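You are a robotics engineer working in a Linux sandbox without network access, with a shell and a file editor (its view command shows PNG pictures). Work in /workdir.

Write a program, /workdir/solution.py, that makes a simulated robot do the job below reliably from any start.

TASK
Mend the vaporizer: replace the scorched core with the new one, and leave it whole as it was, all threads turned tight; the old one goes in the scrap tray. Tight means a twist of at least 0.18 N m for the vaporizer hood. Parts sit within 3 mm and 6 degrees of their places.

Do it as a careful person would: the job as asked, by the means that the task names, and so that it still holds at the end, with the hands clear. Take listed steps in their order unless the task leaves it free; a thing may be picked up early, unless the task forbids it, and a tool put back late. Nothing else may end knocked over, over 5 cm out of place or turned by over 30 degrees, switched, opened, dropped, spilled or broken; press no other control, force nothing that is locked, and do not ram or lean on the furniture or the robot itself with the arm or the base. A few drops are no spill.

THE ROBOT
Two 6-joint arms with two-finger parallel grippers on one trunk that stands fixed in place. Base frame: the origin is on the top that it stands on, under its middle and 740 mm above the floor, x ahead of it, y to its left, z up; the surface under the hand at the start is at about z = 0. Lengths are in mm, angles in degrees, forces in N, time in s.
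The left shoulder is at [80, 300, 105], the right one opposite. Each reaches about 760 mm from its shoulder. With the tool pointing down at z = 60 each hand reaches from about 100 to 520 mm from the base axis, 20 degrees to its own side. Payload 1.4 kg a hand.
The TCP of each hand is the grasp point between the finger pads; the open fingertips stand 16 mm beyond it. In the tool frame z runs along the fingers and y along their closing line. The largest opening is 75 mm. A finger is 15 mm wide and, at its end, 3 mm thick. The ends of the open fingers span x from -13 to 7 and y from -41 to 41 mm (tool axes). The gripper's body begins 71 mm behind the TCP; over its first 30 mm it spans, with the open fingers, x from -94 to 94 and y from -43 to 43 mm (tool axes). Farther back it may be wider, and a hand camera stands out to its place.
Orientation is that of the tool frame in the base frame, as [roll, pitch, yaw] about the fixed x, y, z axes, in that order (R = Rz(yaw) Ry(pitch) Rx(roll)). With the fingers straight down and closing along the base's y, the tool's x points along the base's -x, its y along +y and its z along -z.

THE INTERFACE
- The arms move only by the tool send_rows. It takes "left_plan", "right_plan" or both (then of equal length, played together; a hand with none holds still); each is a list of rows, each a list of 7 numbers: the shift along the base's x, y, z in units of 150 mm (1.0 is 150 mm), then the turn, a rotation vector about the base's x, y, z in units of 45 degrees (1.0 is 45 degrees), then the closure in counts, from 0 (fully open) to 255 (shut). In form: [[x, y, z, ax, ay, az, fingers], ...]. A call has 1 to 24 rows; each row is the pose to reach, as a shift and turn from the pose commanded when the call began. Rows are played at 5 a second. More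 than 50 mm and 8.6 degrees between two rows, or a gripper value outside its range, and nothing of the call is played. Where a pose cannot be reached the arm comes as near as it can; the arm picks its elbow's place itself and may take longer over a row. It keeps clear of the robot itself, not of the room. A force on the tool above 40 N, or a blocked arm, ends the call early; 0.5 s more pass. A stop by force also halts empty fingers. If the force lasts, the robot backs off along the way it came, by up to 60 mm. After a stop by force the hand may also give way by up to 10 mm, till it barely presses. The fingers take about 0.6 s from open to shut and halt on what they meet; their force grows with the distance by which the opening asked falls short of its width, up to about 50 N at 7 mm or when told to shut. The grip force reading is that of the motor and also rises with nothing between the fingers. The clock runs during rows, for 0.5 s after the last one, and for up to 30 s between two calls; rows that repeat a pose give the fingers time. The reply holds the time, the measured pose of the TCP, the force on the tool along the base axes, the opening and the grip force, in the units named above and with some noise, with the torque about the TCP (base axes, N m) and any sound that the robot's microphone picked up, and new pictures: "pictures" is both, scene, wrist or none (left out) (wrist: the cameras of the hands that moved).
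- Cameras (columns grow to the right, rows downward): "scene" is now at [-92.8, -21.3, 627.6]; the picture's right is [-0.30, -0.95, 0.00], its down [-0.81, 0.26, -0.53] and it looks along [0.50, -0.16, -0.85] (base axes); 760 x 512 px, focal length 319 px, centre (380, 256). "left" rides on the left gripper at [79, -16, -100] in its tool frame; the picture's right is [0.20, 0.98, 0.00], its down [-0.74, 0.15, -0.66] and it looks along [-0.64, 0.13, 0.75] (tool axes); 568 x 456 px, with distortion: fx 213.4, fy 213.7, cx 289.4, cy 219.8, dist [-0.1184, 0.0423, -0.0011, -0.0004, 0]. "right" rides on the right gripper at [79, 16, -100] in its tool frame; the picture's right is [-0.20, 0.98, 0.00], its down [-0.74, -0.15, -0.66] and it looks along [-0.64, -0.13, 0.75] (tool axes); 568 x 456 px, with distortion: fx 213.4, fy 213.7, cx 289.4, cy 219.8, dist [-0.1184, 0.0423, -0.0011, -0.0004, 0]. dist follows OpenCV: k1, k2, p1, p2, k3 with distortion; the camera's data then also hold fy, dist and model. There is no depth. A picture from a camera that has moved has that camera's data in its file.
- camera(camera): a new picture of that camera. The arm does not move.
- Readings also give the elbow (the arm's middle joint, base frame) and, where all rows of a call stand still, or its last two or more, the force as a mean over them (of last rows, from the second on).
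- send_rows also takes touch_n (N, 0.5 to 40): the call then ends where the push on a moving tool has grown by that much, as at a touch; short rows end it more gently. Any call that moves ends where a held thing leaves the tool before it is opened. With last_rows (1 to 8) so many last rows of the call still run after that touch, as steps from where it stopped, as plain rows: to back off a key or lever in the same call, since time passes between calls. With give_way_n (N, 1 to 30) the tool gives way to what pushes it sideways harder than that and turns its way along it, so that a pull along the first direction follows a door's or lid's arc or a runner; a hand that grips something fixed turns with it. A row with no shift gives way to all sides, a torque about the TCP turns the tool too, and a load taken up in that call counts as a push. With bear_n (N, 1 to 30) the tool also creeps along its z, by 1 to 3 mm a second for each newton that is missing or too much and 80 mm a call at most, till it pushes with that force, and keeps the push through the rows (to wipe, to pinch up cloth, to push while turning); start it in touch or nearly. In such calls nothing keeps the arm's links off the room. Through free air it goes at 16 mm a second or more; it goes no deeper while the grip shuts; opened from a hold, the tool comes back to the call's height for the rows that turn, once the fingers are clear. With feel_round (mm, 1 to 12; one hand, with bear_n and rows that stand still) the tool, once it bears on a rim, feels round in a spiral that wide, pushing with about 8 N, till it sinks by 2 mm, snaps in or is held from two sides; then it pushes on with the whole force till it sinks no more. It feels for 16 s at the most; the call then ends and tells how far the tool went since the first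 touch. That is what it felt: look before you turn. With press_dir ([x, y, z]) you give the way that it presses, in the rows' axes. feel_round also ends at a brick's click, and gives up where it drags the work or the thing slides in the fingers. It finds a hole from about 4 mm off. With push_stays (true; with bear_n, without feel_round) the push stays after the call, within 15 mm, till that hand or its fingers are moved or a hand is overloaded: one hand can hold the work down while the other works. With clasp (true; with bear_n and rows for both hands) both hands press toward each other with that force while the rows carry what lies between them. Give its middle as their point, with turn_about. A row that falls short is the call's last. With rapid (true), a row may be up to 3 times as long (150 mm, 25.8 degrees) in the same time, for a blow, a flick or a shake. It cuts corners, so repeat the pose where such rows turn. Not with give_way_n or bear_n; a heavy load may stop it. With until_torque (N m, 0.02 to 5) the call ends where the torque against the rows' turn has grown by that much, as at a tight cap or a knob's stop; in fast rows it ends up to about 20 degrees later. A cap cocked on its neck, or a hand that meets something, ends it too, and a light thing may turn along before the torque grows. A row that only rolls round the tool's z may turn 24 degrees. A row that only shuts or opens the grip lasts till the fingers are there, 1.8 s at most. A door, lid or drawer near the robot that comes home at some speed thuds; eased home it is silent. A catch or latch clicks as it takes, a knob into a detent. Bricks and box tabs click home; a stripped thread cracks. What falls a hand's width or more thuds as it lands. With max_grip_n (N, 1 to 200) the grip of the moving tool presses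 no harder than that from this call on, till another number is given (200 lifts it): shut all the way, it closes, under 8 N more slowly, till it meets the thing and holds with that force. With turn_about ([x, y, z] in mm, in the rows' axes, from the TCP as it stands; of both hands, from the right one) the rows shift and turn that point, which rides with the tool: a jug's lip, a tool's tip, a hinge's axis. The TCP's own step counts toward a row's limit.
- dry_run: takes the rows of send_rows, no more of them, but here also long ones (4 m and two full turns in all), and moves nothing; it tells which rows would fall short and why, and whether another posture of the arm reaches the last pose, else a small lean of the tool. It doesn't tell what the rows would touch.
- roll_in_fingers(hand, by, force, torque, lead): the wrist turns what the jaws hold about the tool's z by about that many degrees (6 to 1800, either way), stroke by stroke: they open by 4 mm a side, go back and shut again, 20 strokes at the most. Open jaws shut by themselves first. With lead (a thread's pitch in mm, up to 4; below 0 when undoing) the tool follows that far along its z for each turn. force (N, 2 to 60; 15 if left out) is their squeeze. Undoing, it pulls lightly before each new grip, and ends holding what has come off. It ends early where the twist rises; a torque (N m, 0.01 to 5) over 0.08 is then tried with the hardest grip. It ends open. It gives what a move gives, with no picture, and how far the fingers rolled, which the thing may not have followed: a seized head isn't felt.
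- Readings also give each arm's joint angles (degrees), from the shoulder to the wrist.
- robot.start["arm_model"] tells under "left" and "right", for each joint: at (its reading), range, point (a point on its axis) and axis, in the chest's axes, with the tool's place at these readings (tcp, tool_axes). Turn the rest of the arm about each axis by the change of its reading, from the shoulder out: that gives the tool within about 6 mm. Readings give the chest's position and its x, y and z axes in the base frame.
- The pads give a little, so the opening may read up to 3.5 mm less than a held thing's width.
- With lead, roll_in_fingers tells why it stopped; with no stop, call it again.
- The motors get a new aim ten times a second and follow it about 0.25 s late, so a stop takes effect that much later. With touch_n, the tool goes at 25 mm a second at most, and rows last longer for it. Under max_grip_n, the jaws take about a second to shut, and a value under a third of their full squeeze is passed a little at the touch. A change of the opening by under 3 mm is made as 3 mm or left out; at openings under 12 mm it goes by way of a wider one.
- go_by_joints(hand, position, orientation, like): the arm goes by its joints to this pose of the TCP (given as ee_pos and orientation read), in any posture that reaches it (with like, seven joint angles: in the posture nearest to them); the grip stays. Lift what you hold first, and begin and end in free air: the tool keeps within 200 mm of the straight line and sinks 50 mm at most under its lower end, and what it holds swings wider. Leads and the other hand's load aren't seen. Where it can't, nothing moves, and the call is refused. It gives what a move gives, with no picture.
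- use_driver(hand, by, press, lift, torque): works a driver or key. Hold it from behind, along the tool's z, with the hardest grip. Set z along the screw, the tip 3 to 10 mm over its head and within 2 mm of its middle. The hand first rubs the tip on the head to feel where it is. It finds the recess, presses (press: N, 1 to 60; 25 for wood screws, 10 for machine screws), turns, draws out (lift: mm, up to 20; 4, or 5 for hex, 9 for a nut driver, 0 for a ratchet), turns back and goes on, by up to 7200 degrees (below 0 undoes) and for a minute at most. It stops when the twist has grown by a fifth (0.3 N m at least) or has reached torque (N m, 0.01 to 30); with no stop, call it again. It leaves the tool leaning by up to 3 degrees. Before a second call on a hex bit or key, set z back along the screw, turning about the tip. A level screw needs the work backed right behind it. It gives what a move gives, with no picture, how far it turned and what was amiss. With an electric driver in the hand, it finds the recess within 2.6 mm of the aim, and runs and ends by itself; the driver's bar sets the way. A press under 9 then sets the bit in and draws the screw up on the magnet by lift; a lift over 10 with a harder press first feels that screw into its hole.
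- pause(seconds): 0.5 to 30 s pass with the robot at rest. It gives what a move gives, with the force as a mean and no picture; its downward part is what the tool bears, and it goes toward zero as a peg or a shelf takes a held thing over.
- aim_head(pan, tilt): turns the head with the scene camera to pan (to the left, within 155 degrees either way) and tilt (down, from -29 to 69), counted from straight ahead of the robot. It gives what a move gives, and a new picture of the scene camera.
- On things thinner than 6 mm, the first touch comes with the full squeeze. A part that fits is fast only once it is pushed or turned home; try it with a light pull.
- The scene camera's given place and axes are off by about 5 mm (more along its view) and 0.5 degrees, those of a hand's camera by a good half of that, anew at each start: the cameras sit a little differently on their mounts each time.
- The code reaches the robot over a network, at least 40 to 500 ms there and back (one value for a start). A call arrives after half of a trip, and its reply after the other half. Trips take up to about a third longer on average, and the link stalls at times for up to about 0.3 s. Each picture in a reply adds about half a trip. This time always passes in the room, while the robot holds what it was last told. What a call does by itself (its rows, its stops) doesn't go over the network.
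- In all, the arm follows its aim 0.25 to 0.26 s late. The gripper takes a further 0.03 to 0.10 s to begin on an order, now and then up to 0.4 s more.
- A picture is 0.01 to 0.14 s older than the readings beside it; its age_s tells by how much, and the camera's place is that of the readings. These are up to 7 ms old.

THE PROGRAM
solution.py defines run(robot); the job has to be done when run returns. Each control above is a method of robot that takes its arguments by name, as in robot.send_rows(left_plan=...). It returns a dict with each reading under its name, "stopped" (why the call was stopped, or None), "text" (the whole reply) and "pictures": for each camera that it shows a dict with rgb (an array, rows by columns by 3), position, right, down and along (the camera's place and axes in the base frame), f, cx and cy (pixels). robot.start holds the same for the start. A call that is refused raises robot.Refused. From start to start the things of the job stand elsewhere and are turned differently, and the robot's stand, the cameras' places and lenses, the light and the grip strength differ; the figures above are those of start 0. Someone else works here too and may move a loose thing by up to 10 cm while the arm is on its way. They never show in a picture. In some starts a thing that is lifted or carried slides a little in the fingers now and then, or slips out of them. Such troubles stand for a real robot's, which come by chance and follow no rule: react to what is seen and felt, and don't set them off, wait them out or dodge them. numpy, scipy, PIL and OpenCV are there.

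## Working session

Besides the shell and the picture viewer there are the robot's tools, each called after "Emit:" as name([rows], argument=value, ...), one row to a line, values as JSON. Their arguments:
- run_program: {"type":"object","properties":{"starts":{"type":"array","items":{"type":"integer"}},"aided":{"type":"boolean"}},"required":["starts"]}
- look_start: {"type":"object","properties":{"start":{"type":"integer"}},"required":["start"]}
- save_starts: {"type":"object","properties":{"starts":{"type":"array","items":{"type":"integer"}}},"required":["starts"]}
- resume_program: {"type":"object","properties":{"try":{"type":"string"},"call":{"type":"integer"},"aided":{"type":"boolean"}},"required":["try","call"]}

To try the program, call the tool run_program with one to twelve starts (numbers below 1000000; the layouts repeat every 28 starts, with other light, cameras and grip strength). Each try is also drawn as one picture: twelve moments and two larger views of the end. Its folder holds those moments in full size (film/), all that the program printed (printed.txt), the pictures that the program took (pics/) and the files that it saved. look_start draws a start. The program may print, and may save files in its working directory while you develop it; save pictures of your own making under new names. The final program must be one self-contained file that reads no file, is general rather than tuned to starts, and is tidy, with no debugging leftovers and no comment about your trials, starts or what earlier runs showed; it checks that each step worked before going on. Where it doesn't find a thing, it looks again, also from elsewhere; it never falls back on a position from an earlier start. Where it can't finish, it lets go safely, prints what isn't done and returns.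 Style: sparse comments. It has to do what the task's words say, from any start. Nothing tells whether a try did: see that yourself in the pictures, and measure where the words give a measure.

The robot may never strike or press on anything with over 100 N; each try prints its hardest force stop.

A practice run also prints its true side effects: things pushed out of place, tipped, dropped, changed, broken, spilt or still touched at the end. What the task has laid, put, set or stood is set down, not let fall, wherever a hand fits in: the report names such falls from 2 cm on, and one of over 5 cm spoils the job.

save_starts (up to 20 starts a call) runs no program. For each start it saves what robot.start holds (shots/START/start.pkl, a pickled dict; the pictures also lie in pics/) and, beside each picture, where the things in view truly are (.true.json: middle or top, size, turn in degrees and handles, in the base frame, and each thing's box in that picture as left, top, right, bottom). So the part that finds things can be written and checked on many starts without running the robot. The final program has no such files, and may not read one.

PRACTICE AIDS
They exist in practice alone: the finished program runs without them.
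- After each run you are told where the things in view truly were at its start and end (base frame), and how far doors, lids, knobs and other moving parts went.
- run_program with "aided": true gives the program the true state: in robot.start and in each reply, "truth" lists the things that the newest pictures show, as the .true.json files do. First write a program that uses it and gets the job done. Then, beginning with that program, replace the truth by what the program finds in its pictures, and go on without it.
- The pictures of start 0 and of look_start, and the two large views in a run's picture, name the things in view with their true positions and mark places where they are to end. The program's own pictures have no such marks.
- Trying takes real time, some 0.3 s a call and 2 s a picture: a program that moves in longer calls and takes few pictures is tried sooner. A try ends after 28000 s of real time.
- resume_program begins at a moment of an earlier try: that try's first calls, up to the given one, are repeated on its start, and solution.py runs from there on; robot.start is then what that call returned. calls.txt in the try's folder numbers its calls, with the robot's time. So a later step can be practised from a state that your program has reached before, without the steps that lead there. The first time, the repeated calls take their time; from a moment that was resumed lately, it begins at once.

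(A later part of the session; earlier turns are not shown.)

```bash
cd /workdir; mkdir -p tmp; python3 -c "
import json,pickle,numpy as np
from PIL import Image
for s in range(40):
    t=json.load(open(f'shots/{s}/pics/000_scene.true.json'))
    d=pickle.load(open(f'shots/{s}/start.pkl','rb'))
    print(s, d['head pan, tilt'], d['pictures']['scene']['position'], d['pictures']['scene']['f'], d['right_ee_pos'], d['chest position'])
    for x in t['things']:
        if 'centre' in x: print('    ',x['name'],x['centre'],x['size'],x['yaw'])
for g in range(4):
    im=Image.new('RGB',(760*3,512*3))
    for i in range(9):
        im.paste(Image.open(f'shots/{g*9+i}/pics/000_scene.png'),(760*(i%3),512*(i//3)))
    im.save(f'tmp/m{g}.png')
"; python3 -c "import scipy,cv2,numpy;print(scipy.__version__,cv2.__version__,numpy.__version__)"; python3 -c "import torch"; which gcc g++ cc; ls /usr/local/lib/python3.13/site-packages
```

```text
0 [-17.6, 58.2] [-92.8 -21.3 627.6] 319.2 [397.3, -295.5, 120.0] [0.0, 0.1, 104.9]
     desk vaporizer [279.0, -105.0, 38.0] [140.0, 130.0, 76.0] -161.0
     new core [371.0, -286.0, 20.0] [37.0, 37.0, 41.0] 101.0
     mouthpiece [279.0, -105.0, 173.0] [28.0, 24.0, 54.0] -161.0
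     vaporizer hood [279.0, -105.0, 110.0] [54.0, 54.0, 96.0] -161.0
     scrap tray [445.0, -443.0, 11.0] [130.0, 100.0, 22.0] -128.0
     tissue box [620.0, -380.0, 63.0] [110.0, 110.0, 125.0] -71.0
     leaflet [541.0, 87.0, 133.0] [420.0, 193.0, 265.0] -86.0
     vape box [620.0, -590.0, 11.0] [50.0, 110.0, 22.0] -56.0
1 [-31.9, 49.7] [-92.5 -42.  638.8] 296.2 [398.7, -296.0, 126.8] [-0.0, -0.2, 104.8]
     desk vaporizer [286.0, -140.0, 38.0] [140.0, 130.0, 76.0] -153.0
     new core [401.0, -274.0, 20.0] [37.0, 37.0, 41.0] -57.0
     mouthpiece [286.0, -140.0, 173.0] [28.0, 24.0, 54.0] -153.0
     vaporizer hood [286.0, -140.0, 110.0] [54.0, 54.0, 96.0] -153.0
     scrap tray [417.0, -390.0, 11.0] [130.0, 100.0, 22.0] 7.0
     leaflet [562.0, 132.0, 133.0] [420.0, 193.0, 265.0] -70.0
     tissue box [670.0, -430.0, 63.0] [110.0, 110.0, 125.0] -71.0
2 [-0.1, 57.8] [-8.850e+01 -2.000e-01  6.274e+02] 290.9 [396.7, -295.4, 120.2] [-0.1, 0.1, 105.1]
     desk vaporizer [403.0, 181.0, 38.0] [140.0, 130.0, 76.0] -105.0
     new core [259.0, 128.0, 20.0] [37.0, 37.0, 41.0] -161.0
     mouthpiece [403.0, 181.0, 173.0] [28.0, 24.0, 54.0] -105.0
     vaporizer hood [403.0, 181.0, 110.0] [54.0, 54.0, 96.0] -105.0
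     scrap tray [348.0, -134.0, 11.0] [130.0, 100.0, 22.0] -134.0
     leaflet [614.0, 415.0, 133.0] [420.0, 193.0, 265.0] -86.0
     vape box [670.0, -340.0, 11.0] [50.0, 110.0, 22.0] -56.0
     tissue box [670.0, -130.0, 63.0] [110.0, 110.0, 125.0] -71.0
3 [-42.8, 54.2] [-105.   -50.9  632.8] 289.9 [397.6, -295.2, 120.0] [-0.0, -0.0, 105.0]
     desk vaporizer [290.0, -146.0, 38.0] [140.0, 130.0, 76.0] -114.0
     new core [224.0, -322.0, 20.0] [37.0, 37.0, 41.0] 88.0
     mouthpiece [290.0, -146.0, 173.0] [28.0, 24.0, 54.0] -114.0
     vaporizer hood [290.0, -146.0, 110.0] [54.0, 54.0, 96.0] -114.0
     scrap tray [344.0, -415.0, 11.0] [130.0, 100.0, 22.0] -166.0
     leaflet [529.0, 103.0, 133.0] [420.0, 193.0, 265.0] -85.0
     tissue box [670.0, -430.0, 63.0] [110.0, 110.0, 125.0] -71.0
4 [-45.3, 53.5] [-106.7  -53.8  633.6] 342.8 [397.2, -296.2, 120.2] [0.0, -0.0, 105.1]
     desk vaporizer [182.0, -177.0, 38.0] [140.0, 130.0, 76.0] -78.0
     new core [315.0, -31.0, 20.0] [37.0, 37.0, 41.0] -176.0
     mouthpiece [182.0, -177.0, 173.0] [28.0, 24.0, 54.0] -78.0
     vaporizer hood [182.0, -177.0, 110.0] [54.0, 54.0, 96.0] -78.0
     leaflet [529.0, 182.0, 133.0] [420.0, 193.0, 265.0] -78.0
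     scrap tray [230.0, -413.0, 11.0] [130.0, 100.0, 22.0] -77.0
     tissue box [620.0, -380.0, 63.0] [110.0, 110.0, 125.0] -71.0
     vape box [620.0, -590.0, 11.0] [50.0, 110.0, 22.0] -56.0
5 [-13.0, 48.9] [-81.8 -18.1 639.9] 316.0 [397.8, -294.9, 119.7] [-0.1, -0.1, 104.9]
     desk vaporizer [247.0, -109.0, 38.0] [140.0, 130.0, 76.0] -145.0
     new core [405.0, -88.0, 20.0] [37.0, 37.0, 41.0] -81.0
     mouthpiece [247.0, -109.0, 173.0] [28.0, 24.0, 54.0] -145.0
     vaporizer hood [247.0, -109.0, 110.0] [54.0, 54.0, 96.0] -145.0
     scrap tray [414.0, -356.0, 11.0] [130.0, 100.0, 22.0] -108.0
     tissue box [670.0, -330.0, 63.0] [110.0, 110.0, 125.0] -71.0
     leaflet [585.0, 61.0, 133.0] [420.0, 193.0, 265.0] -89.0
     vape box [670.0, -540.0, 11.0] [50.0, 110.0, 22.0] -56.0
6 [-44.2, 56.6] [-108.2  -50.4  629.7] 337.3 [397.5, -295.4, 119.7] [0.1, 0.1, 105.0]
     desk vaporizer [243.0, -171.0, 38.0] [140.0, 130.0, 76.0] -132.0
     mouthpiece [243.0, -171.0, 173.0] [28.0, 24.0, 54.0] -132.0
     vaporizer hood [243.0, -171.0, 110.0] [54.0, 54.0, 96.0] -132.0
     leaflet [495.0, 186.0, 133.0] [420.0, 193.0, 265.0] -75.0
     scrap tray [464.0, -513.0, 11.0] [130.0, 100.0, 22.0] -116.0
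     tissue box [670.0, -430.0, 63.0] [110.0, 110.0, 125.0] -71.0
7 [-22.2, 52.4] [-88.8 -29.1 635.1] 325.1 [396.9, -295.7, 120.0] [-0.0, 0.2, 104.9]
     desk vaporizer [305.0, -177.0, 38.0] [140.0, 130.0, 76.0] 9.0
     new core [468.0, -396.0, 20.0] [37.0, 37.0, 41.0] 54.0
     mouthpiece [305.0, -177.0, 173.0] [28.0, 24.0, 54.0] 9.0
     vaporizer hood [305.0, -177.0, 110.0] [54.0, 54.0, 96.0] 9.0
     scrap tray [541.0, -284.0, 11.0] [130.0, 100.0, 22.0] 132.0
     leaflet [457.0, 68.0, 133.0] [420.0, 193.0, 265.0] -49.0
     tissue box [778.0, -184.0, 63.0] [110.0, 110.0, 125.0] -26.0
8 [-9.1, 58.6] [-90.8 -11.1 627.2] 314.4 [397.0, -295.8, 119.9] [0.1, -0.1, 105.0]
     desk vaporizer [281.0, -132.0, 38.0] [140.0, 130.0, 76.0] -93.0
     new core [404.0, -218.0, 20.0] [37.0, 37.0, 41.0] -66.0
     mouthpiece [281.0, -132.0, 173.0] [28.0, 24.0, 54.0] -93.0
     vaporizer hood [281.0, -132.0, 110.0] [54.0, 54.0, 96.0] -93.0
     scrap tray [457.0, -376.0, 11.0] [130.0, 100.0, 22.0] -104.0
     tissue box [670.0, -330.0, 63.0] [110.0, 110.0, 125.0] -71.0
     leaflet [610.0, 51.0, 133.0] [420.0, 193.0, 265.0] -97.0
     vape box [670.0, -540.0, 11.0] [50.0, 110.0, 22.0] -56.0
9 [-23.0, 58.4] [-95.2 -27.5 627.4] 359.7 [397.0, -296.0, 120.2] [0.1, -0.0, 105.0]
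     desk vaporizer [305.0, -175.0, 38.0] [140.0, 130.0, 76.0] -148.0
     new core [394.0, -336.0, 20.0] [37.0, 37.0, 41.0] -81.0
     mouthpiece [305.0, -175.0, 173.0] [28.0, 24.0, 54.0] -148.0
     vaporizer hood [305.0, -175.0, 110.0] [54.0, 54.0, 96.0] -148.0
     scrap tray [341.0, -503.0, 11.0] [130.0, 100.0, 22.0] 113.0
     leaflet [605.0, -122.0, 133.0] [420.0, 193.0, 265.0] -84.0
     tissue box [670.0, -530.0, 63.0] [110.0, 110.0, 125.0] -71.0
10 [8.3, 63.0] [-96.    9.3 622. ] 312.3 [397.0, -296.0, 120.3] [-0.0, -0.0, 105.0]
     desk vaporizer [217.0, 198.0, 38.0] [140.0, 130.0, 76.0] -86.0
     new core [404.0, -52.0, 20.0] [37.0, 37.0, 41.0] 82.0
     mouthpiece [217.0, 198.0, 173.0] [28.0, 24.0, 54.0] -86.0
     vaporizer hood [217.0, 198.0, 110.0] [54.0, 54.0, 96.0] -86.0
     scrap tray [439.0, -228.0, 11.0] [130.0, 100.0, 22.0] -87.0
     leaflet [599.0, 279.0, 133.0] [420.0, 193.0, 265.0] -87.0
     vape box [670.0, -340.0, 11.0] [50.0, 110.0, 22.0] -56.0
     tissue box [670.0, -130.0, 63.0] [110.0, 110.0, 125.0] -71.0
11 [-33.2, 64.5] [-107.5  -34.4  620.3] 296.3 [396.2, -295.4, 121.4] [0.0, -0.0, 105.1]
     desk vaporizer [293.0, -172.0, 38.0] [140.0, 130.0, 76.0] -41.0
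     new core [274.0, -307.0, 20.0] [37.0, 37.0, 41.0] -104.0
     mouthpiece [293.0, -172.0, 173.0] [28.0, 24.0, 54.0] -41.0
     vaporizer hood [293.0, -172.0, 110.0] [54.0, 54.0, 96.0] -41.0
     scrap tray [344.0, -490.0, 11.0] [130.0, 100.0, 22.0] 53.0
     leaflet [590.0, 15.0, 133.0] [420.0, 193.0, 265.0] -94.0
     tissue box [670.0, -530.0, 63.0] [110.0, 110.0, 125.0] -71.0
12 [-3.1, 57.8] [-89.   -3.9 628.2] 305.1 [397.3, -295.5, 120.2] [-0.1, 0.0, 104.9]
     desk vaporizer [283.0, -93.0, 38.0] [140.0, 130.0, 76.0] -109.0
     new core [184.0, -340.0, 20.0] [37.0, 37.0, 41.0] -18.0
     mouthpiece [283.0, -93.0, 173.0] [28.0, 24.0, 54.0] -109.0
     vaporizer hood [283.0, -93.0, 110.0] [54.0, 54.0, 96.0] -109.0
     scrap tray [405.0, -281.0, 11.0] [130.0, 100.0, 22.0] -85.0
     leaflet [537.0, 283.0, 133.0] [420.0, 193.0, 265.0] -83.0
     tissue box [670.0, -330.0, 63.0] [110.0, 110.0, 125.0] -71.0
     vape box [670.0, -540.0, 11.0] [50.0, 110.0, 22.0] -56.0
13 [-22.1, 48.1] [-84.5 -30.6 640.6] 284.8 [396.9, -296.3, 120.1] [-0.0, 0.1, 105.0]
     desk vaporizer [317.0, -137.0, 38.0] [140.0, 130.0, 76.0] -51.0
     new core [268.0, -311.0, 20.0] [37.0, 37.0, 41.0] -159.0
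     mouthpiece [317.0, -137.0, 173.0] [28.0, 24.0, 54.0] -51.0
     vaporizer hood [317.0, -137.0, 110.0] [54.0, 54.0, 96.0] -51.0
     scrap tray [487.0, -389.0, 11.0] [130.0, 100.0, 22.0] -97.0
     leaflet [519.0, 208.0, 133.0] [420.0, 193.0, 265.0] -70.0
     tissue box [670.0, -330.0, 63.0] [110.0, 110.0, 125.0] -71.0
     vape box [670.0, -540.0, 11.0] [50.0, 110.0, 22.0] -56.0
14 [-46.3, 49.8] [-105.1  -57.5  638.7] 302.6 [396.8, -295.5, 120.1] [-0.0, -0.0, 105.0]
     desk vaporizer [246.0, -144.0, 38.0] [140.0, 130.0, 76.0] -121.0
     new core [453.0, -217.0, 20.0] [37.0, 37.0, 41.0] -177.0
     mouthpiece [246.0, -145.0, 173.0] [28.0, 24.0, 54.0] -121.0
     vaporizer hood [246.0, -144.0, 110.0] [54.0, 54.0, 96.0] -121.0
     scrap tray [328.0, -433.0, 11.0] [130.0, 100.0, 22.0] -153.0
     leaflet [554.0, 45.0, 133.0] [420.0, 193.0, 265.0] -87.0
     tissue box [670.0, -430.0, 63.0] [110.0, 110.0, 125.0] -71.0
15 [-23.1, 62.2] [-99.5 -25.7 622.9] 370.9 [397.2, -295.8, 119.6] [-0.1, -0.1, 104.9]
     desk vaporizer [341.0, -91.0, 38.0] [140.0, 130.0, 76.0] -69.0
     new core [256.0, -299.0, 20.0] [37.0, 37.0, 41.0] 89.0
     mouthpiece [341.0, -91.0, 173.0] [28.0, 24.0, 54.0] -69.0
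     vaporizer hood [341.0, -91.0, 110.0] [54.0, 54.0, 96.0] -69.0
     scrap tray [426.0, -326.0, 11.0] [130.0, 100.0, 22.0] -89.0
     leaflet [566.0, 297.0, 133.0] [420.0, 193.0, 265.0] -91.0
     tissue box [670.0, -330.0, 63.0] [110.0, 110.0, 125.0] -71.0
     vape box [670.0, -540.0, 11.0] [50.0, 110.0, 22.0] -56.0
16 [24.8, 68.6] [-107.9   24.1  615.9] 293.1 [397.2, -295.0, 120.1] [-0.0, -0.1, 105.1]
     desk vaporizer [202.0, 192.0, 38.0] [140.0, 130.0, 76.0] -75.0
     new core [347.0, 213.0, 20.0] [37.0, 37.0, 41.0] 20.0
     mouthpiece [202.0, 192.0, 173.0] [28.0, 24.0, 54.0] -75.0
     vaporizer hood [202.0, 192.0, 110.0] [54.0, 54.0, 96.0] -75.0
     vape box [570.0, -240.0, 11.0] [50.0, 110.0, 22.0] -56.0
     leaflet [471.0, 573.0, 133.0] [420.0, 193.0, 265.0] -78.0
     scrap tray [211.0, -86.0, 11.0] [130.0, 100.0, 22.0] -4.0
     tissue box [570.0, -30.0, 63.0] [110.0, 110.0, 125.0] -71.0
     flower tin [570.0, -590.0, 23.0] [66.0, 66.0, 45.0] -125.0
17 [-13.6, 54.3] [-87.3 -17.6 632.6] 370.7 [397.8, -295.5, 119.9] [-0.2, -0.1, 105.1]
     desk vaporizer [349.0, -135.0, 38.0] [140.0, 130.0, 76.0] -107.0
     new core [439.0, -521.0, 20.0] [37.0, 37.0, 41.0] 63.0
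     mouthpiece [349.0, -136.0, 173.0] [28.0, 24.0, 54.0] -107.0
     vaporizer hood [349.0, -135.0, 110.0] [54.0, 54.0, 96.0] -107.0
     scrap tray [262.0, -385.0, 11.0] [130.0, 100.0, 22.0] 27.0
     leaflet [590.0, -6.0, 133.0] [420.0, 193.0, 265.0] -91.0
     tissue box [670.0, -530.0, 63.0] [110.0, 110.0, 125.0] -71.0
18 [12.8, 53.4] [-86.1  16.8 633.8] 305.2 [398.2, -295.9, 119.9] [0.1, 0.2, 104.9]
     desk vaporizer [358.0, 262.0, 38.0] [140.0, 130.0, 76.0] -60.0
     new core [408.0, 120.0, 20.0] [37.0, 37.0, 41.0] 125.0
     mouthpiece [358.0, 262.0, 173.0] [28.0, 24.0, 54.0] -60.0
     vaporizer hood [358.0, 262.0, 110.0] [54.0, 54.0, 96.0] -60.0
     scrap tray [441.0, -81.0, 11.0] [130.0, 100.0, 22.0] -106.0
     vape box [670.0, -240.0, 11.0] [50.0, 110.0, 22.0] -56.0
     leaflet [587.0, 554.0, 133.0] [420.0, 193.0, 265.0] -94.0
     tissue box [670.0, -30.0, 63.0] [110.0, 110.0, 125.0] -71.0
     flower tin [670.0, -590.0, 23.0] [66.0, 66.0, 45.0] -125.0
19 [-16.4, 46.6] [-80.9 -23.2 643.2] 313.9 [396.9, -295.6, 119.9] [0.1, -0.0, 105.0]
     desk vaporizer [294.0, -165.0, 38.0] [140.0, 130.0, 76.0] -123.0
     new core [451.0, -136.0, 20.0] [37.0, 37.0, 41.0] -81.0
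     mouthpiece [293.0, -165.0, 173.0] [28.0, 24.0, 54.0] -123.0
     vaporizer hood [294.0, -165.0, 110.0] [54.0, 54.0, 96.0] -123.0
     scrap tray [372.0, -387.0, 11.0] [130.0, 100.0, 22.0] 70.0
     leaflet [541.0, 148.0, 133.0] [420.0, 193.0, 265.0] -81.0
     tissue box [670.0, -430.0, 63.0] [110.0, 110.0, 125.0] -71.0
20 [-24.4, 63.9] [-102.1  -26.2  621. ] 302.3 [396.9, -295.9, 119.9] [0.1, 0.2, 105.1]
     desk vaporizer [337.0, -125.0, 38.0] [140.0, 130.0, 76.0] -143.0
     new core [433.0, -318.0, 20.0] [37.0, 37.0, 41.0] 87.0
     mouthpiece [337.0, -125.0, 173.0] [28.0, 24.0, 54.0] -143.0
     vaporizer hood [337.0, -125.0, 110.0] [54.0, 54.0, 96.0] -143.0
     leaflet [591.0, 107.0, 133.0] [420.0, 193.0, 265.0] -91.0
     scrap tray [184.0, -427.0, 11.0] [130.0, 100.0, 22.0] -153.0
     tissue box [670.0, -430.0, 63.0] [110.0, 110.0, 125.0] -71.0
21 [15.6, 55.4] [-89.1  19.8 631.1] 348.7 [392.9, -295.5, 126.8] [0.0, -0.1, 105.1]
     desk vaporizer [247.0, 272.0, 38.0] [140.0, 130.0, 76.0] -133.0
     new core [177.0, 131.0, 20.0] [37.0, 37.0, 41.0] -143.0
     screen cap [248.0, 272.0, 133.0] [37.0, 37.0, 16.0] -133.0
     mouthpiece [432.0, 242.0, 11.0] [28.0, 24.0, 54.0] -113.0
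     vaporizer hood [247.0, 272.0, 110.0] [54.0, 54.0, 96.0] -132.0
     scrap tray [339.0, -127.0, 11.0] [130.0, 100.0, 22.0] -56.0
     vape box [620.0, -240.0, 11.0] [50.0, 110.0, 22.0] -56.0
     leaflet [515.0, 480.0, 133.0] [420.0, 193.0, 265.0] -106.0
     tissue box [620.0, -30.0, 63.0] [110.0, 110.0, 125.0] -71.0
     flower tin [620.0, -590.0, 23.0] [66.0, 66.0, 45.0] -125.0
22 [-9.8, 51.6] [-83.4 -13.3 636.2] 395.0 [397.5, -295.3, 130.5] [0.0, -0.0, 105.1]
     desk vaporizer [305.0, -193.0, 38.0] [140.0, 130.0, 76.0] -89.0
     new core [397.0, -63.0, 20.0] [37.0, 37.0, 41.0] -74.0
     mouthpiece [305.0, -193.0, 173.0] [28.0, 24.0, 54.0] -89.0
     vaporizer hood [305.0, -193.0, 110.0] [54.0, 54.0, 96.0] -89.0
     scrap tray [373.0, -370.0, 11.0] [130.0, 100.0, 22.0] -33.0
     tissue box [670.0, -430.0, 63.0] [110.0, 110.0, 125.0] -71.0
     leaflet [572.0, 19.0, 133.0] [420.0, 193.0, 265.0] -94.0
23 [-8.6, 51.5] [-83.1 -11.7 636.3] 369.1 [398.2, -295.7, 119.7] [0.0, 0.1, 104.9]
     desk vaporizer [207.0, -99.0, 38.0] [140.0, 130.0, 76.0] -121.0
     new core [340.0, -45.0, 20.0] [37.0, 37.0, 41.0] 98.0
     mouthpiece [207.0, -99.0, 173.0] [28.0, 24.0, 54.0] -121.0
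     vaporizer hood [207.0, -99.0, 110.0] [54.0, 54.0, 96.0] -121.0
     scrap tray [470.0, -389.0, 11.0] [130.0, 100.0, 22.0] -103.0
     leaflet [606.0, 123.0, 133.0] [420.0, 193.0, 265.0] -102.0
     tissue box [670.0, -330.0, 63.0] [110.0, 110.0, 125.0] -71.0
     vape box [670.0, -540.0, 11.0] [50.0, 110.0, 22.0] -56.0
24 [-39.0, 56.6] [-103.8  -45.6  629.6] 379.7 [397.5, -295.9, 119.6] [0.0, 0.1, 105.0]
     desk vaporizer [271.0, -125.0, 38.0] [140.0, 130.0, 76.0] -76.0
     new core [258.0, -423.0, 20.0] [37.0, 37.0, 41.0] 40.0
     mouthpiece [271.0, -125.0, 173.0] [28.0, 24.0, 54.0] -76.0
     vaporizer hood [271.0, -125.0, 110.0] [54.0, 54.0, 96.0] -76.0
     scrap tray [465.0, -516.0, 11.0] [130.0, 100.0, 22.0] -121.0
     leaflet [516.0, 16.0, 133.0] [420.0, 193.0, 265.0] -103.0
     tissue box [670.0, -430.0, 63.0] [110.0, 110.0, 125.0] -71.0
25 [-13.6, 53.1] [-86.  -17.9 634.1] 287.6 [397.6, -295.3, 120.3] [0.1, 0.0, 105.0]
     desk vaporizer [266.0, -137.0, 38.0] [140.0, 130.0, 76.0] -121.0
     new core [302.0, -268.0, 20.0] [37.0, 37.0, 41.0] 178.0
     mouthpiece [266.0, -137.0, 173.0] [28.0, 24.0, 54.0] -121.0
     vaporizer hood [266.0, -137.0, 110.0] [54.0, 54.0, 96.0] -121.0
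     leaflet [542.0, 219.0, 133.0] [420.0, 193.0, 265.0] -83.0
     scrap tray [365.0, -420.0, 11.0] [130.0, 100.0, 22.0] -59.0
     tissue box [670.0, -330.0, 63.0] [110.0, 110.0, 125.0] -71.0
     vape box [670.0, -540.0, 11.0] [50.0, 110.0, 22.0] -56.0
26 [-44.2, 56.7] [-108.2  -50.3  629.5] 359.3 [397.3, -295.3, 119.9] [-0.1, -0.0, 105.1]
     desk vaporizer [231.0, -139.0, 38.0] [140.0, 130.0, 76.0] -53.0
     new core [314.0, -283.0, 20.0] [37.0, 37.0, 41.0] 141.0
     mouthpiece [231.0, -139.0, 173.0] [28.0, 24.0, 54.0] -53.0
     vaporizer hood [231.0, -139.0, 110.0] [54.0, 54.0, 96.0] -53.0
     scrap tray [232.0, -421.0, 11.0] [130.0, 100.0, 22.0] -40.0
     tissue box [620.0, -480.0, 63.0] [110.0, 110.0, 125.0] -71.0
     leaflet [539.0, -26.0, 133.0] [420.0, 193.0, 265.0] -94.0
27 [15.5, 56.5] [-90.2  19.4 629.7] 335.9 [397.7, -296.4, 117.3] [-0.2, -0.0, 104.9]
     desk vaporizer [316.0, 325.0, 38.0] [140.0, 130.0, 76.0] -75.0
     new core [349.0, 149.0, 20.0] [37.0, 37.0, 41.0] 169.0
     mouthpiece [317.0, 324.0, 173.0] [28.0, 24.0, 54.0] -79.0
     vaporizer hood [316.0, 325.0, 110.0] [54.0, 54.0, 96.0] -75.0
     scrap tray [385.0, -134.0, 11.0] [130.0, 100.0, 22.0] -66.0
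     leaflet [553.0, 492.0, 133.0] [420.0, 193.0, 265.0] -89.0
     vape box [670.0, -240.0, 11.0] [50.0, 110.0, 22.0] -56.0
     tissue box [670.0, -30.0, 63.0] [110.0, 110.0, 125.0] -71.0
     flower tin [670.0, -590.0, 23.0] [66.0, 66.0, 45.0] -125.0
28 [-22.1, 48.4] [-85.2 -30.4 640.6] 289.2 [397.1, -295.6, 120.0] [0.0, -0.0, 104.9]
     desk vaporizer [279.0, -105.0, 38.0] [140.0, 130.0, 76.0] -161.0
     new core [371.0, -286.0, 20.0] [37.0, 37.0, 41.0] 101.0
     mouthpiece [279.0, -105.0, 173.0] [28.0, 24.0, 54.0] -161.0
     vaporizer hood [279.0, -105.0, 110.0] [54.0, 54.0, 96.0] -161.0
     scrap tray [445.0, -443.0, 11.0] [130.0, 100.0, 22.0] -128.0
     tissue box [620.0, -380.0, 63.0] [110.0, 110.0, 125.0] -71.0
     leaflet [541.0, 87.0, 133.0] [420.0, 193.0, 265.0] -86.0
     vape box [620.0, -590.0, 11.0] [50.0, 110.0, 22.0] -56.0
29 [-29.2, 50.2] [-91.  -38.6 638.2] 336.4 [398.7, -295.8, 126.9] [-0.1, 0.2, 105.0]
     desk vaporizer [286.0, -140.0, 38.0] [140.0, 130.0, 76.0] -153.0
     new core [401.0, -274.0, 20.0] [37.0, 37.0, 41.0] -57.0
     mouthpiece [286.0, -140.0, 173.0] [28.0, 24.0, 54.0] -153.0
     vaporizer hood [286.0, -140.0, 110.0] [54.0, 54.0, 96.0] -153.0
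     scrap tray [417.0, -390.0, 11.0] [130.0, 100.0, 22.0] 7.0
     leaflet [562.0, 132.0, 133.0] [420.0, 193.0, 265.0] -70.0
     tissue box [670.0, -430.0, 63.0] [110.0, 110.0, 125.0] -71.0
30 [-8.0, 56.3] [-88.  -10.1 630.1] 392.7 [396.3, -295.5, 120.0] [-0.1, -0.1, 105.0]
     desk vaporizer [403.0, 181.0, 38.0] [140.0, 130.0, 76.0] -105.0
     new core [259.0, 128.0, 20.0] [37.0, 37.0, 41.0] -161.0
     mouthpiece [403.0, 181.0, 173.0] [28.0, 24.0, 54.0] -105.0
     vaporizer hood [403.0, 181.0, 110.0] [54.0, 54.0, 96.0] -105.0
     scrap tray [348.0, -134.0, 11.0] [130.0, 100.0, 22.0] -134.0
     leaflet [614.0, 415.0, 133.0] [420.0, 193.0, 265.0] -86.0
     vape box [670.0, -340.0, 11.0] [50.0, 110.0, 22.0] -56.0
     tissue box [670.0, -130.0, 63.0] [110.0, 110.0, 125.0] -71.0
31 [-38.2, 50.5] [-98.1 -48.7 637.7] 393.8 [397.4, -295.4, 120.1] [-0.0, 0.3, 104.9]
     desk vaporizer [290.0, -146.0, 38.0] [140.0, 130.0, 76.0] -114.0
     new core [224.0, -322.0, 20.0] [37.0, 37.0, 41.0] 88.0
     mouthpiece [290.0, -146.0, 173.0] [28.0, 24.0, 54.0] -114.0
     vaporizer hood [290.0, -146.0, 110.0] [54.0, 54.0, 96.0] -114.0
     scrap tray [344.0, -415.0, 11.0] [130.0, 100.0, 22.0] -166.0
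     leaflet [529.0, 103.0, 133.0] [420.0, 193.0, 265.0] -85.0
     tissue box [670.0, -430.0, 63.0] [110.0, 110.0, 125.0] -71.0
32 [-15.7, 68.8] [-105.   -15.5  615.9] 373.5 [397.4, -296.2, 120.2] [0.2, 0.1, 105.0]
     desk vaporizer [182.0, -177.0, 38.0] [140.0, 130.0, 76.0] -78.0
     new core [315.0, -31.0, 20.0] [37.0, 37.0, 41.0] -176.0
     mouthpiece [182.0, -177.0, 173.0] [28.0, 24.0, 54.0] -78.0
     vaporizer hood [182.0, -177.0, 110.0] [54.0, 54.0, 96.0] -78.0
     leaflet [529.0, 182.0, 133.0] [420.0, 193.0, 265.0] -78.0
     scrap tray [230.0, -413.0, 11.0] [130.0, 100.0, 22.0] -77.0
     tissue box [620.0, -380.0, 63.0] [110.0, 110.0, 125.0] -71.0
     vape box [620.0, -590.0, 11.0] [50.0, 110.0, 22.0] -56.0
33 [-31.0, 60.3] [-101.6  -35.   625.1] 381.7 [398.1, -295.2, 119.9] [0.1, -0.0, 105.0]
     desk vaporizer [247.0, -109.0, 38.0] [140.0, 130.0, 76.0] -145.0
     new core [405.0, -88.0, 20.0] [37.0, 37.0, 41.0] -81.0
     mouthpiece [247.0, -109.0, 173.0] [28.0, 24.0, 54.0] -145.0
     vaporizer hood [247.0, -109.0, 110.0] [54.0, 54.0, 96.0] -145.0
     scrap tray [414.0, -356.0, 11.0] [130.0, 100.0, 22.0] -108.0
     tissue box [670.0, -330.0, 63.0] [110.0, 110.0, 125.0] -71.0
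     leaflet [585.0, 61.0, 133.0] [420.0, 193.0, 265.0] -89.0
     vape box [670.0, -540.0, 11.0] [50.0, 110.0, 22.0] -56.0
34 [-34.0, 47.5] [-92.4 -45.6 641.9] 304.3 [397.5, -295.5, 119.5] [0.0, -0.1, 104.9]
     desk vaporizer [243.0, -171.0, 38.0] [140.0, 130.0, 76.0] -132.0
     mouthpiece [243.0, -171.0, 173.0] [28.0, 24.0, 54.0] -132.0
     vaporizer hood [243.0, -171.0, 110.0] [54.0, 54.0, 96.0] -132.0
     leaflet [495.0, 186.0, 133.0] [420.0, 193.0, 265.0] -75.0
     scrap tray [464.0, -513.0, 11.0] [130.0, 100.0, 22.0] -116.0
     tissue box [670.0, -430.0, 63.0] [110.0, 110.0, 125.0] -71.0
35 [-4.0, 53.0] [-84.   -5.3 634.2] 286.3 [397.0, -295.8, 120.3] [-0.0, -0.2, 105.0]
     desk vaporizer [305.0, -177.0, 38.0] [140.0, 130.0, 76.0] 9.0
     new core [468.0, -396.0, 20.0] [37.0, 37.0, 41.0] 54.0
     mouthpiece [305.0, -177.0, 173.0] [28.0, 24.0, 54.0] 9.0
     vaporizer hood [305.0, -177.0, 110.0] [54.0, 54.0, 96.0] 9.0
     scrap tray [541.0, -284.0, 11.0] [130.0, 100.0, 22.0] 132.0
     leaflet [457.0, 68.0, 133.0] [420.0, 193.0, 265.0] -49.0
     tissue box [778.0, -184.0, 63.0] [110.0, 110.0, 125.0] -26.0
36 [-41.3, 47.8] [-98.8 -53.7 641.5] 326.5 [397.2, -295.4, 120.0] [-0.1, -0.0, 105.1]
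     desk vaporizer [281.0, -132.0, 38.0] [140.0, 130.0, 76.0] -93.0
     new core [404.0, -218.0, 20.0] [37.0, 37.0, 41.0] -66.0
     mouthpiece [281.0, -132.0, 173.0] [28.0, 24.0, 54.0] -93.0
     vaporizer hood [281.0, -132.0, 110.0] [54.0, 54.0, 96.0] -93.0
     scrap tray [457.0, -376.0, 11.0] [130.0, 100.0, 22.0] -104.0
     tissue box [670.0, -330.0, 63.0] [110.0, 110.0, 125.0] -71.0
     leaflet [610.0, 51.0, 133.0] [420.0, 193.0, 265.0] -97.0
     vape box [670.0, -540.0, 11.0] [50.0, 110.0, 22.0] -56.0
37 [-19.3, 46.2] [-81.8 -27.4 643.8] 299.1 [397.2, -295.6, 119.9] [-0.0, 0.1, 104.8]
     desk vaporizer [305.0, -175.0, 38.0] [140.0, 130.0, 76.0] -148.0
     new core [394.0, -336.0, 20.0] [37.0, 37.0, 41.0] -81.0
     mouthpiece [305.0, -175.0, 173.0] [28.0, 24.0, 54.0] -148.0
     vaporizer hood [305.0, -175.0, 110.0] [54.0, 54.0, 96.0] -148.0
     scrap tray [341.0, -503.0, 11.0] [130.0, 100.0, 22.0] 113.0
     leaflet [605.0, -122.0, 133.0] [420.0, 193.0, 265.0] -84.0
     tissue box [670.0, -530.0, 63.0] [110.0, 110.0, 125.0] -71.0
38 [2.6, 67.9] [-101.7    2.7  616.7] 320.5 [396.7, -296.0, 120.1] [-0.1, 0.1, 105.2]
     desk vaporizer [217.0, 198.0, 38.0] [140.0, 130.0, 76.0] -86.0
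     new core [404.0, -52.0, 20.0] [37.0, 37.0, 41.0] 82.0
     mouthpiece [217.0, 198.0, 173.0] [28.0, 24.0, 54.0] -86.0
     vaporizer hood [217.0, 198.0, 110.0] [54.0, 54.0, 96.0] -86.0
     scrap tray [439.0, -228.0, 11.0] [130.0, 100.0, 22.0] -87.0
     leaflet [599.0, 279.0, 133.0] [420.0, 193.0, 265.0] -87.0
     vape box [670.0, -340.0, 11.0] [50.0, 110.0, 22.0] -56.0
     tissue box [670.0, -130.0, 63.0] [110.0, 110.0, 125.0] -71.0
39 [-19.5, 62.8] [-98.8 -21.7 622.2] 352.8 [395.9, -295.2, 121.6] [0.0, -0.0, 104.9]
     desk vaporizer [293.0, -172.0, 38.0] [140.0, 130.0, 76.0] -41.0
     new core [274.0, -307.0, 20.0] [37.0, 37.0, 41.0] -104.0
     mouthpiece [293.0, -172.0, 173.0] [28.0, 24.0, 54.0] -41.0
     vaporizer hood [293.0, -172.0, 110.0] [54.0, 54.0, 96.0] -41.0
     scrap tray [344.0, -490.0, 11.0] [130.0, 100.0, 22.0] 53.0
     leaflet [590.0, 15.0, 133.0] [420.0, 193.0, 265.0] -94.0
     tissue box [670.0, -530.0, 63.0] [110.0, 110.0, 125.0] -71.0
1.16.1 4.12.0 2.3.5Traceback (most recent call last):
  File "<string>", line 1, in <module>
    import torch
ModuleNotFoundError: No module named 'torch'
which: no gcc in (/usr/local/sbin:/usr/local/bin:/usr/sbin:/usr/bin:/sbin:/bin)
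which: no g++ in (/usr/local/sbin:/usr/local/bin:/usr/sbin:/usr/bin:/sbin:/bin)
which: no cc in (/usr/local/sbin:/usr/local/bin:/usr/sbin:/usr/bin:/sbin:/bin)
```

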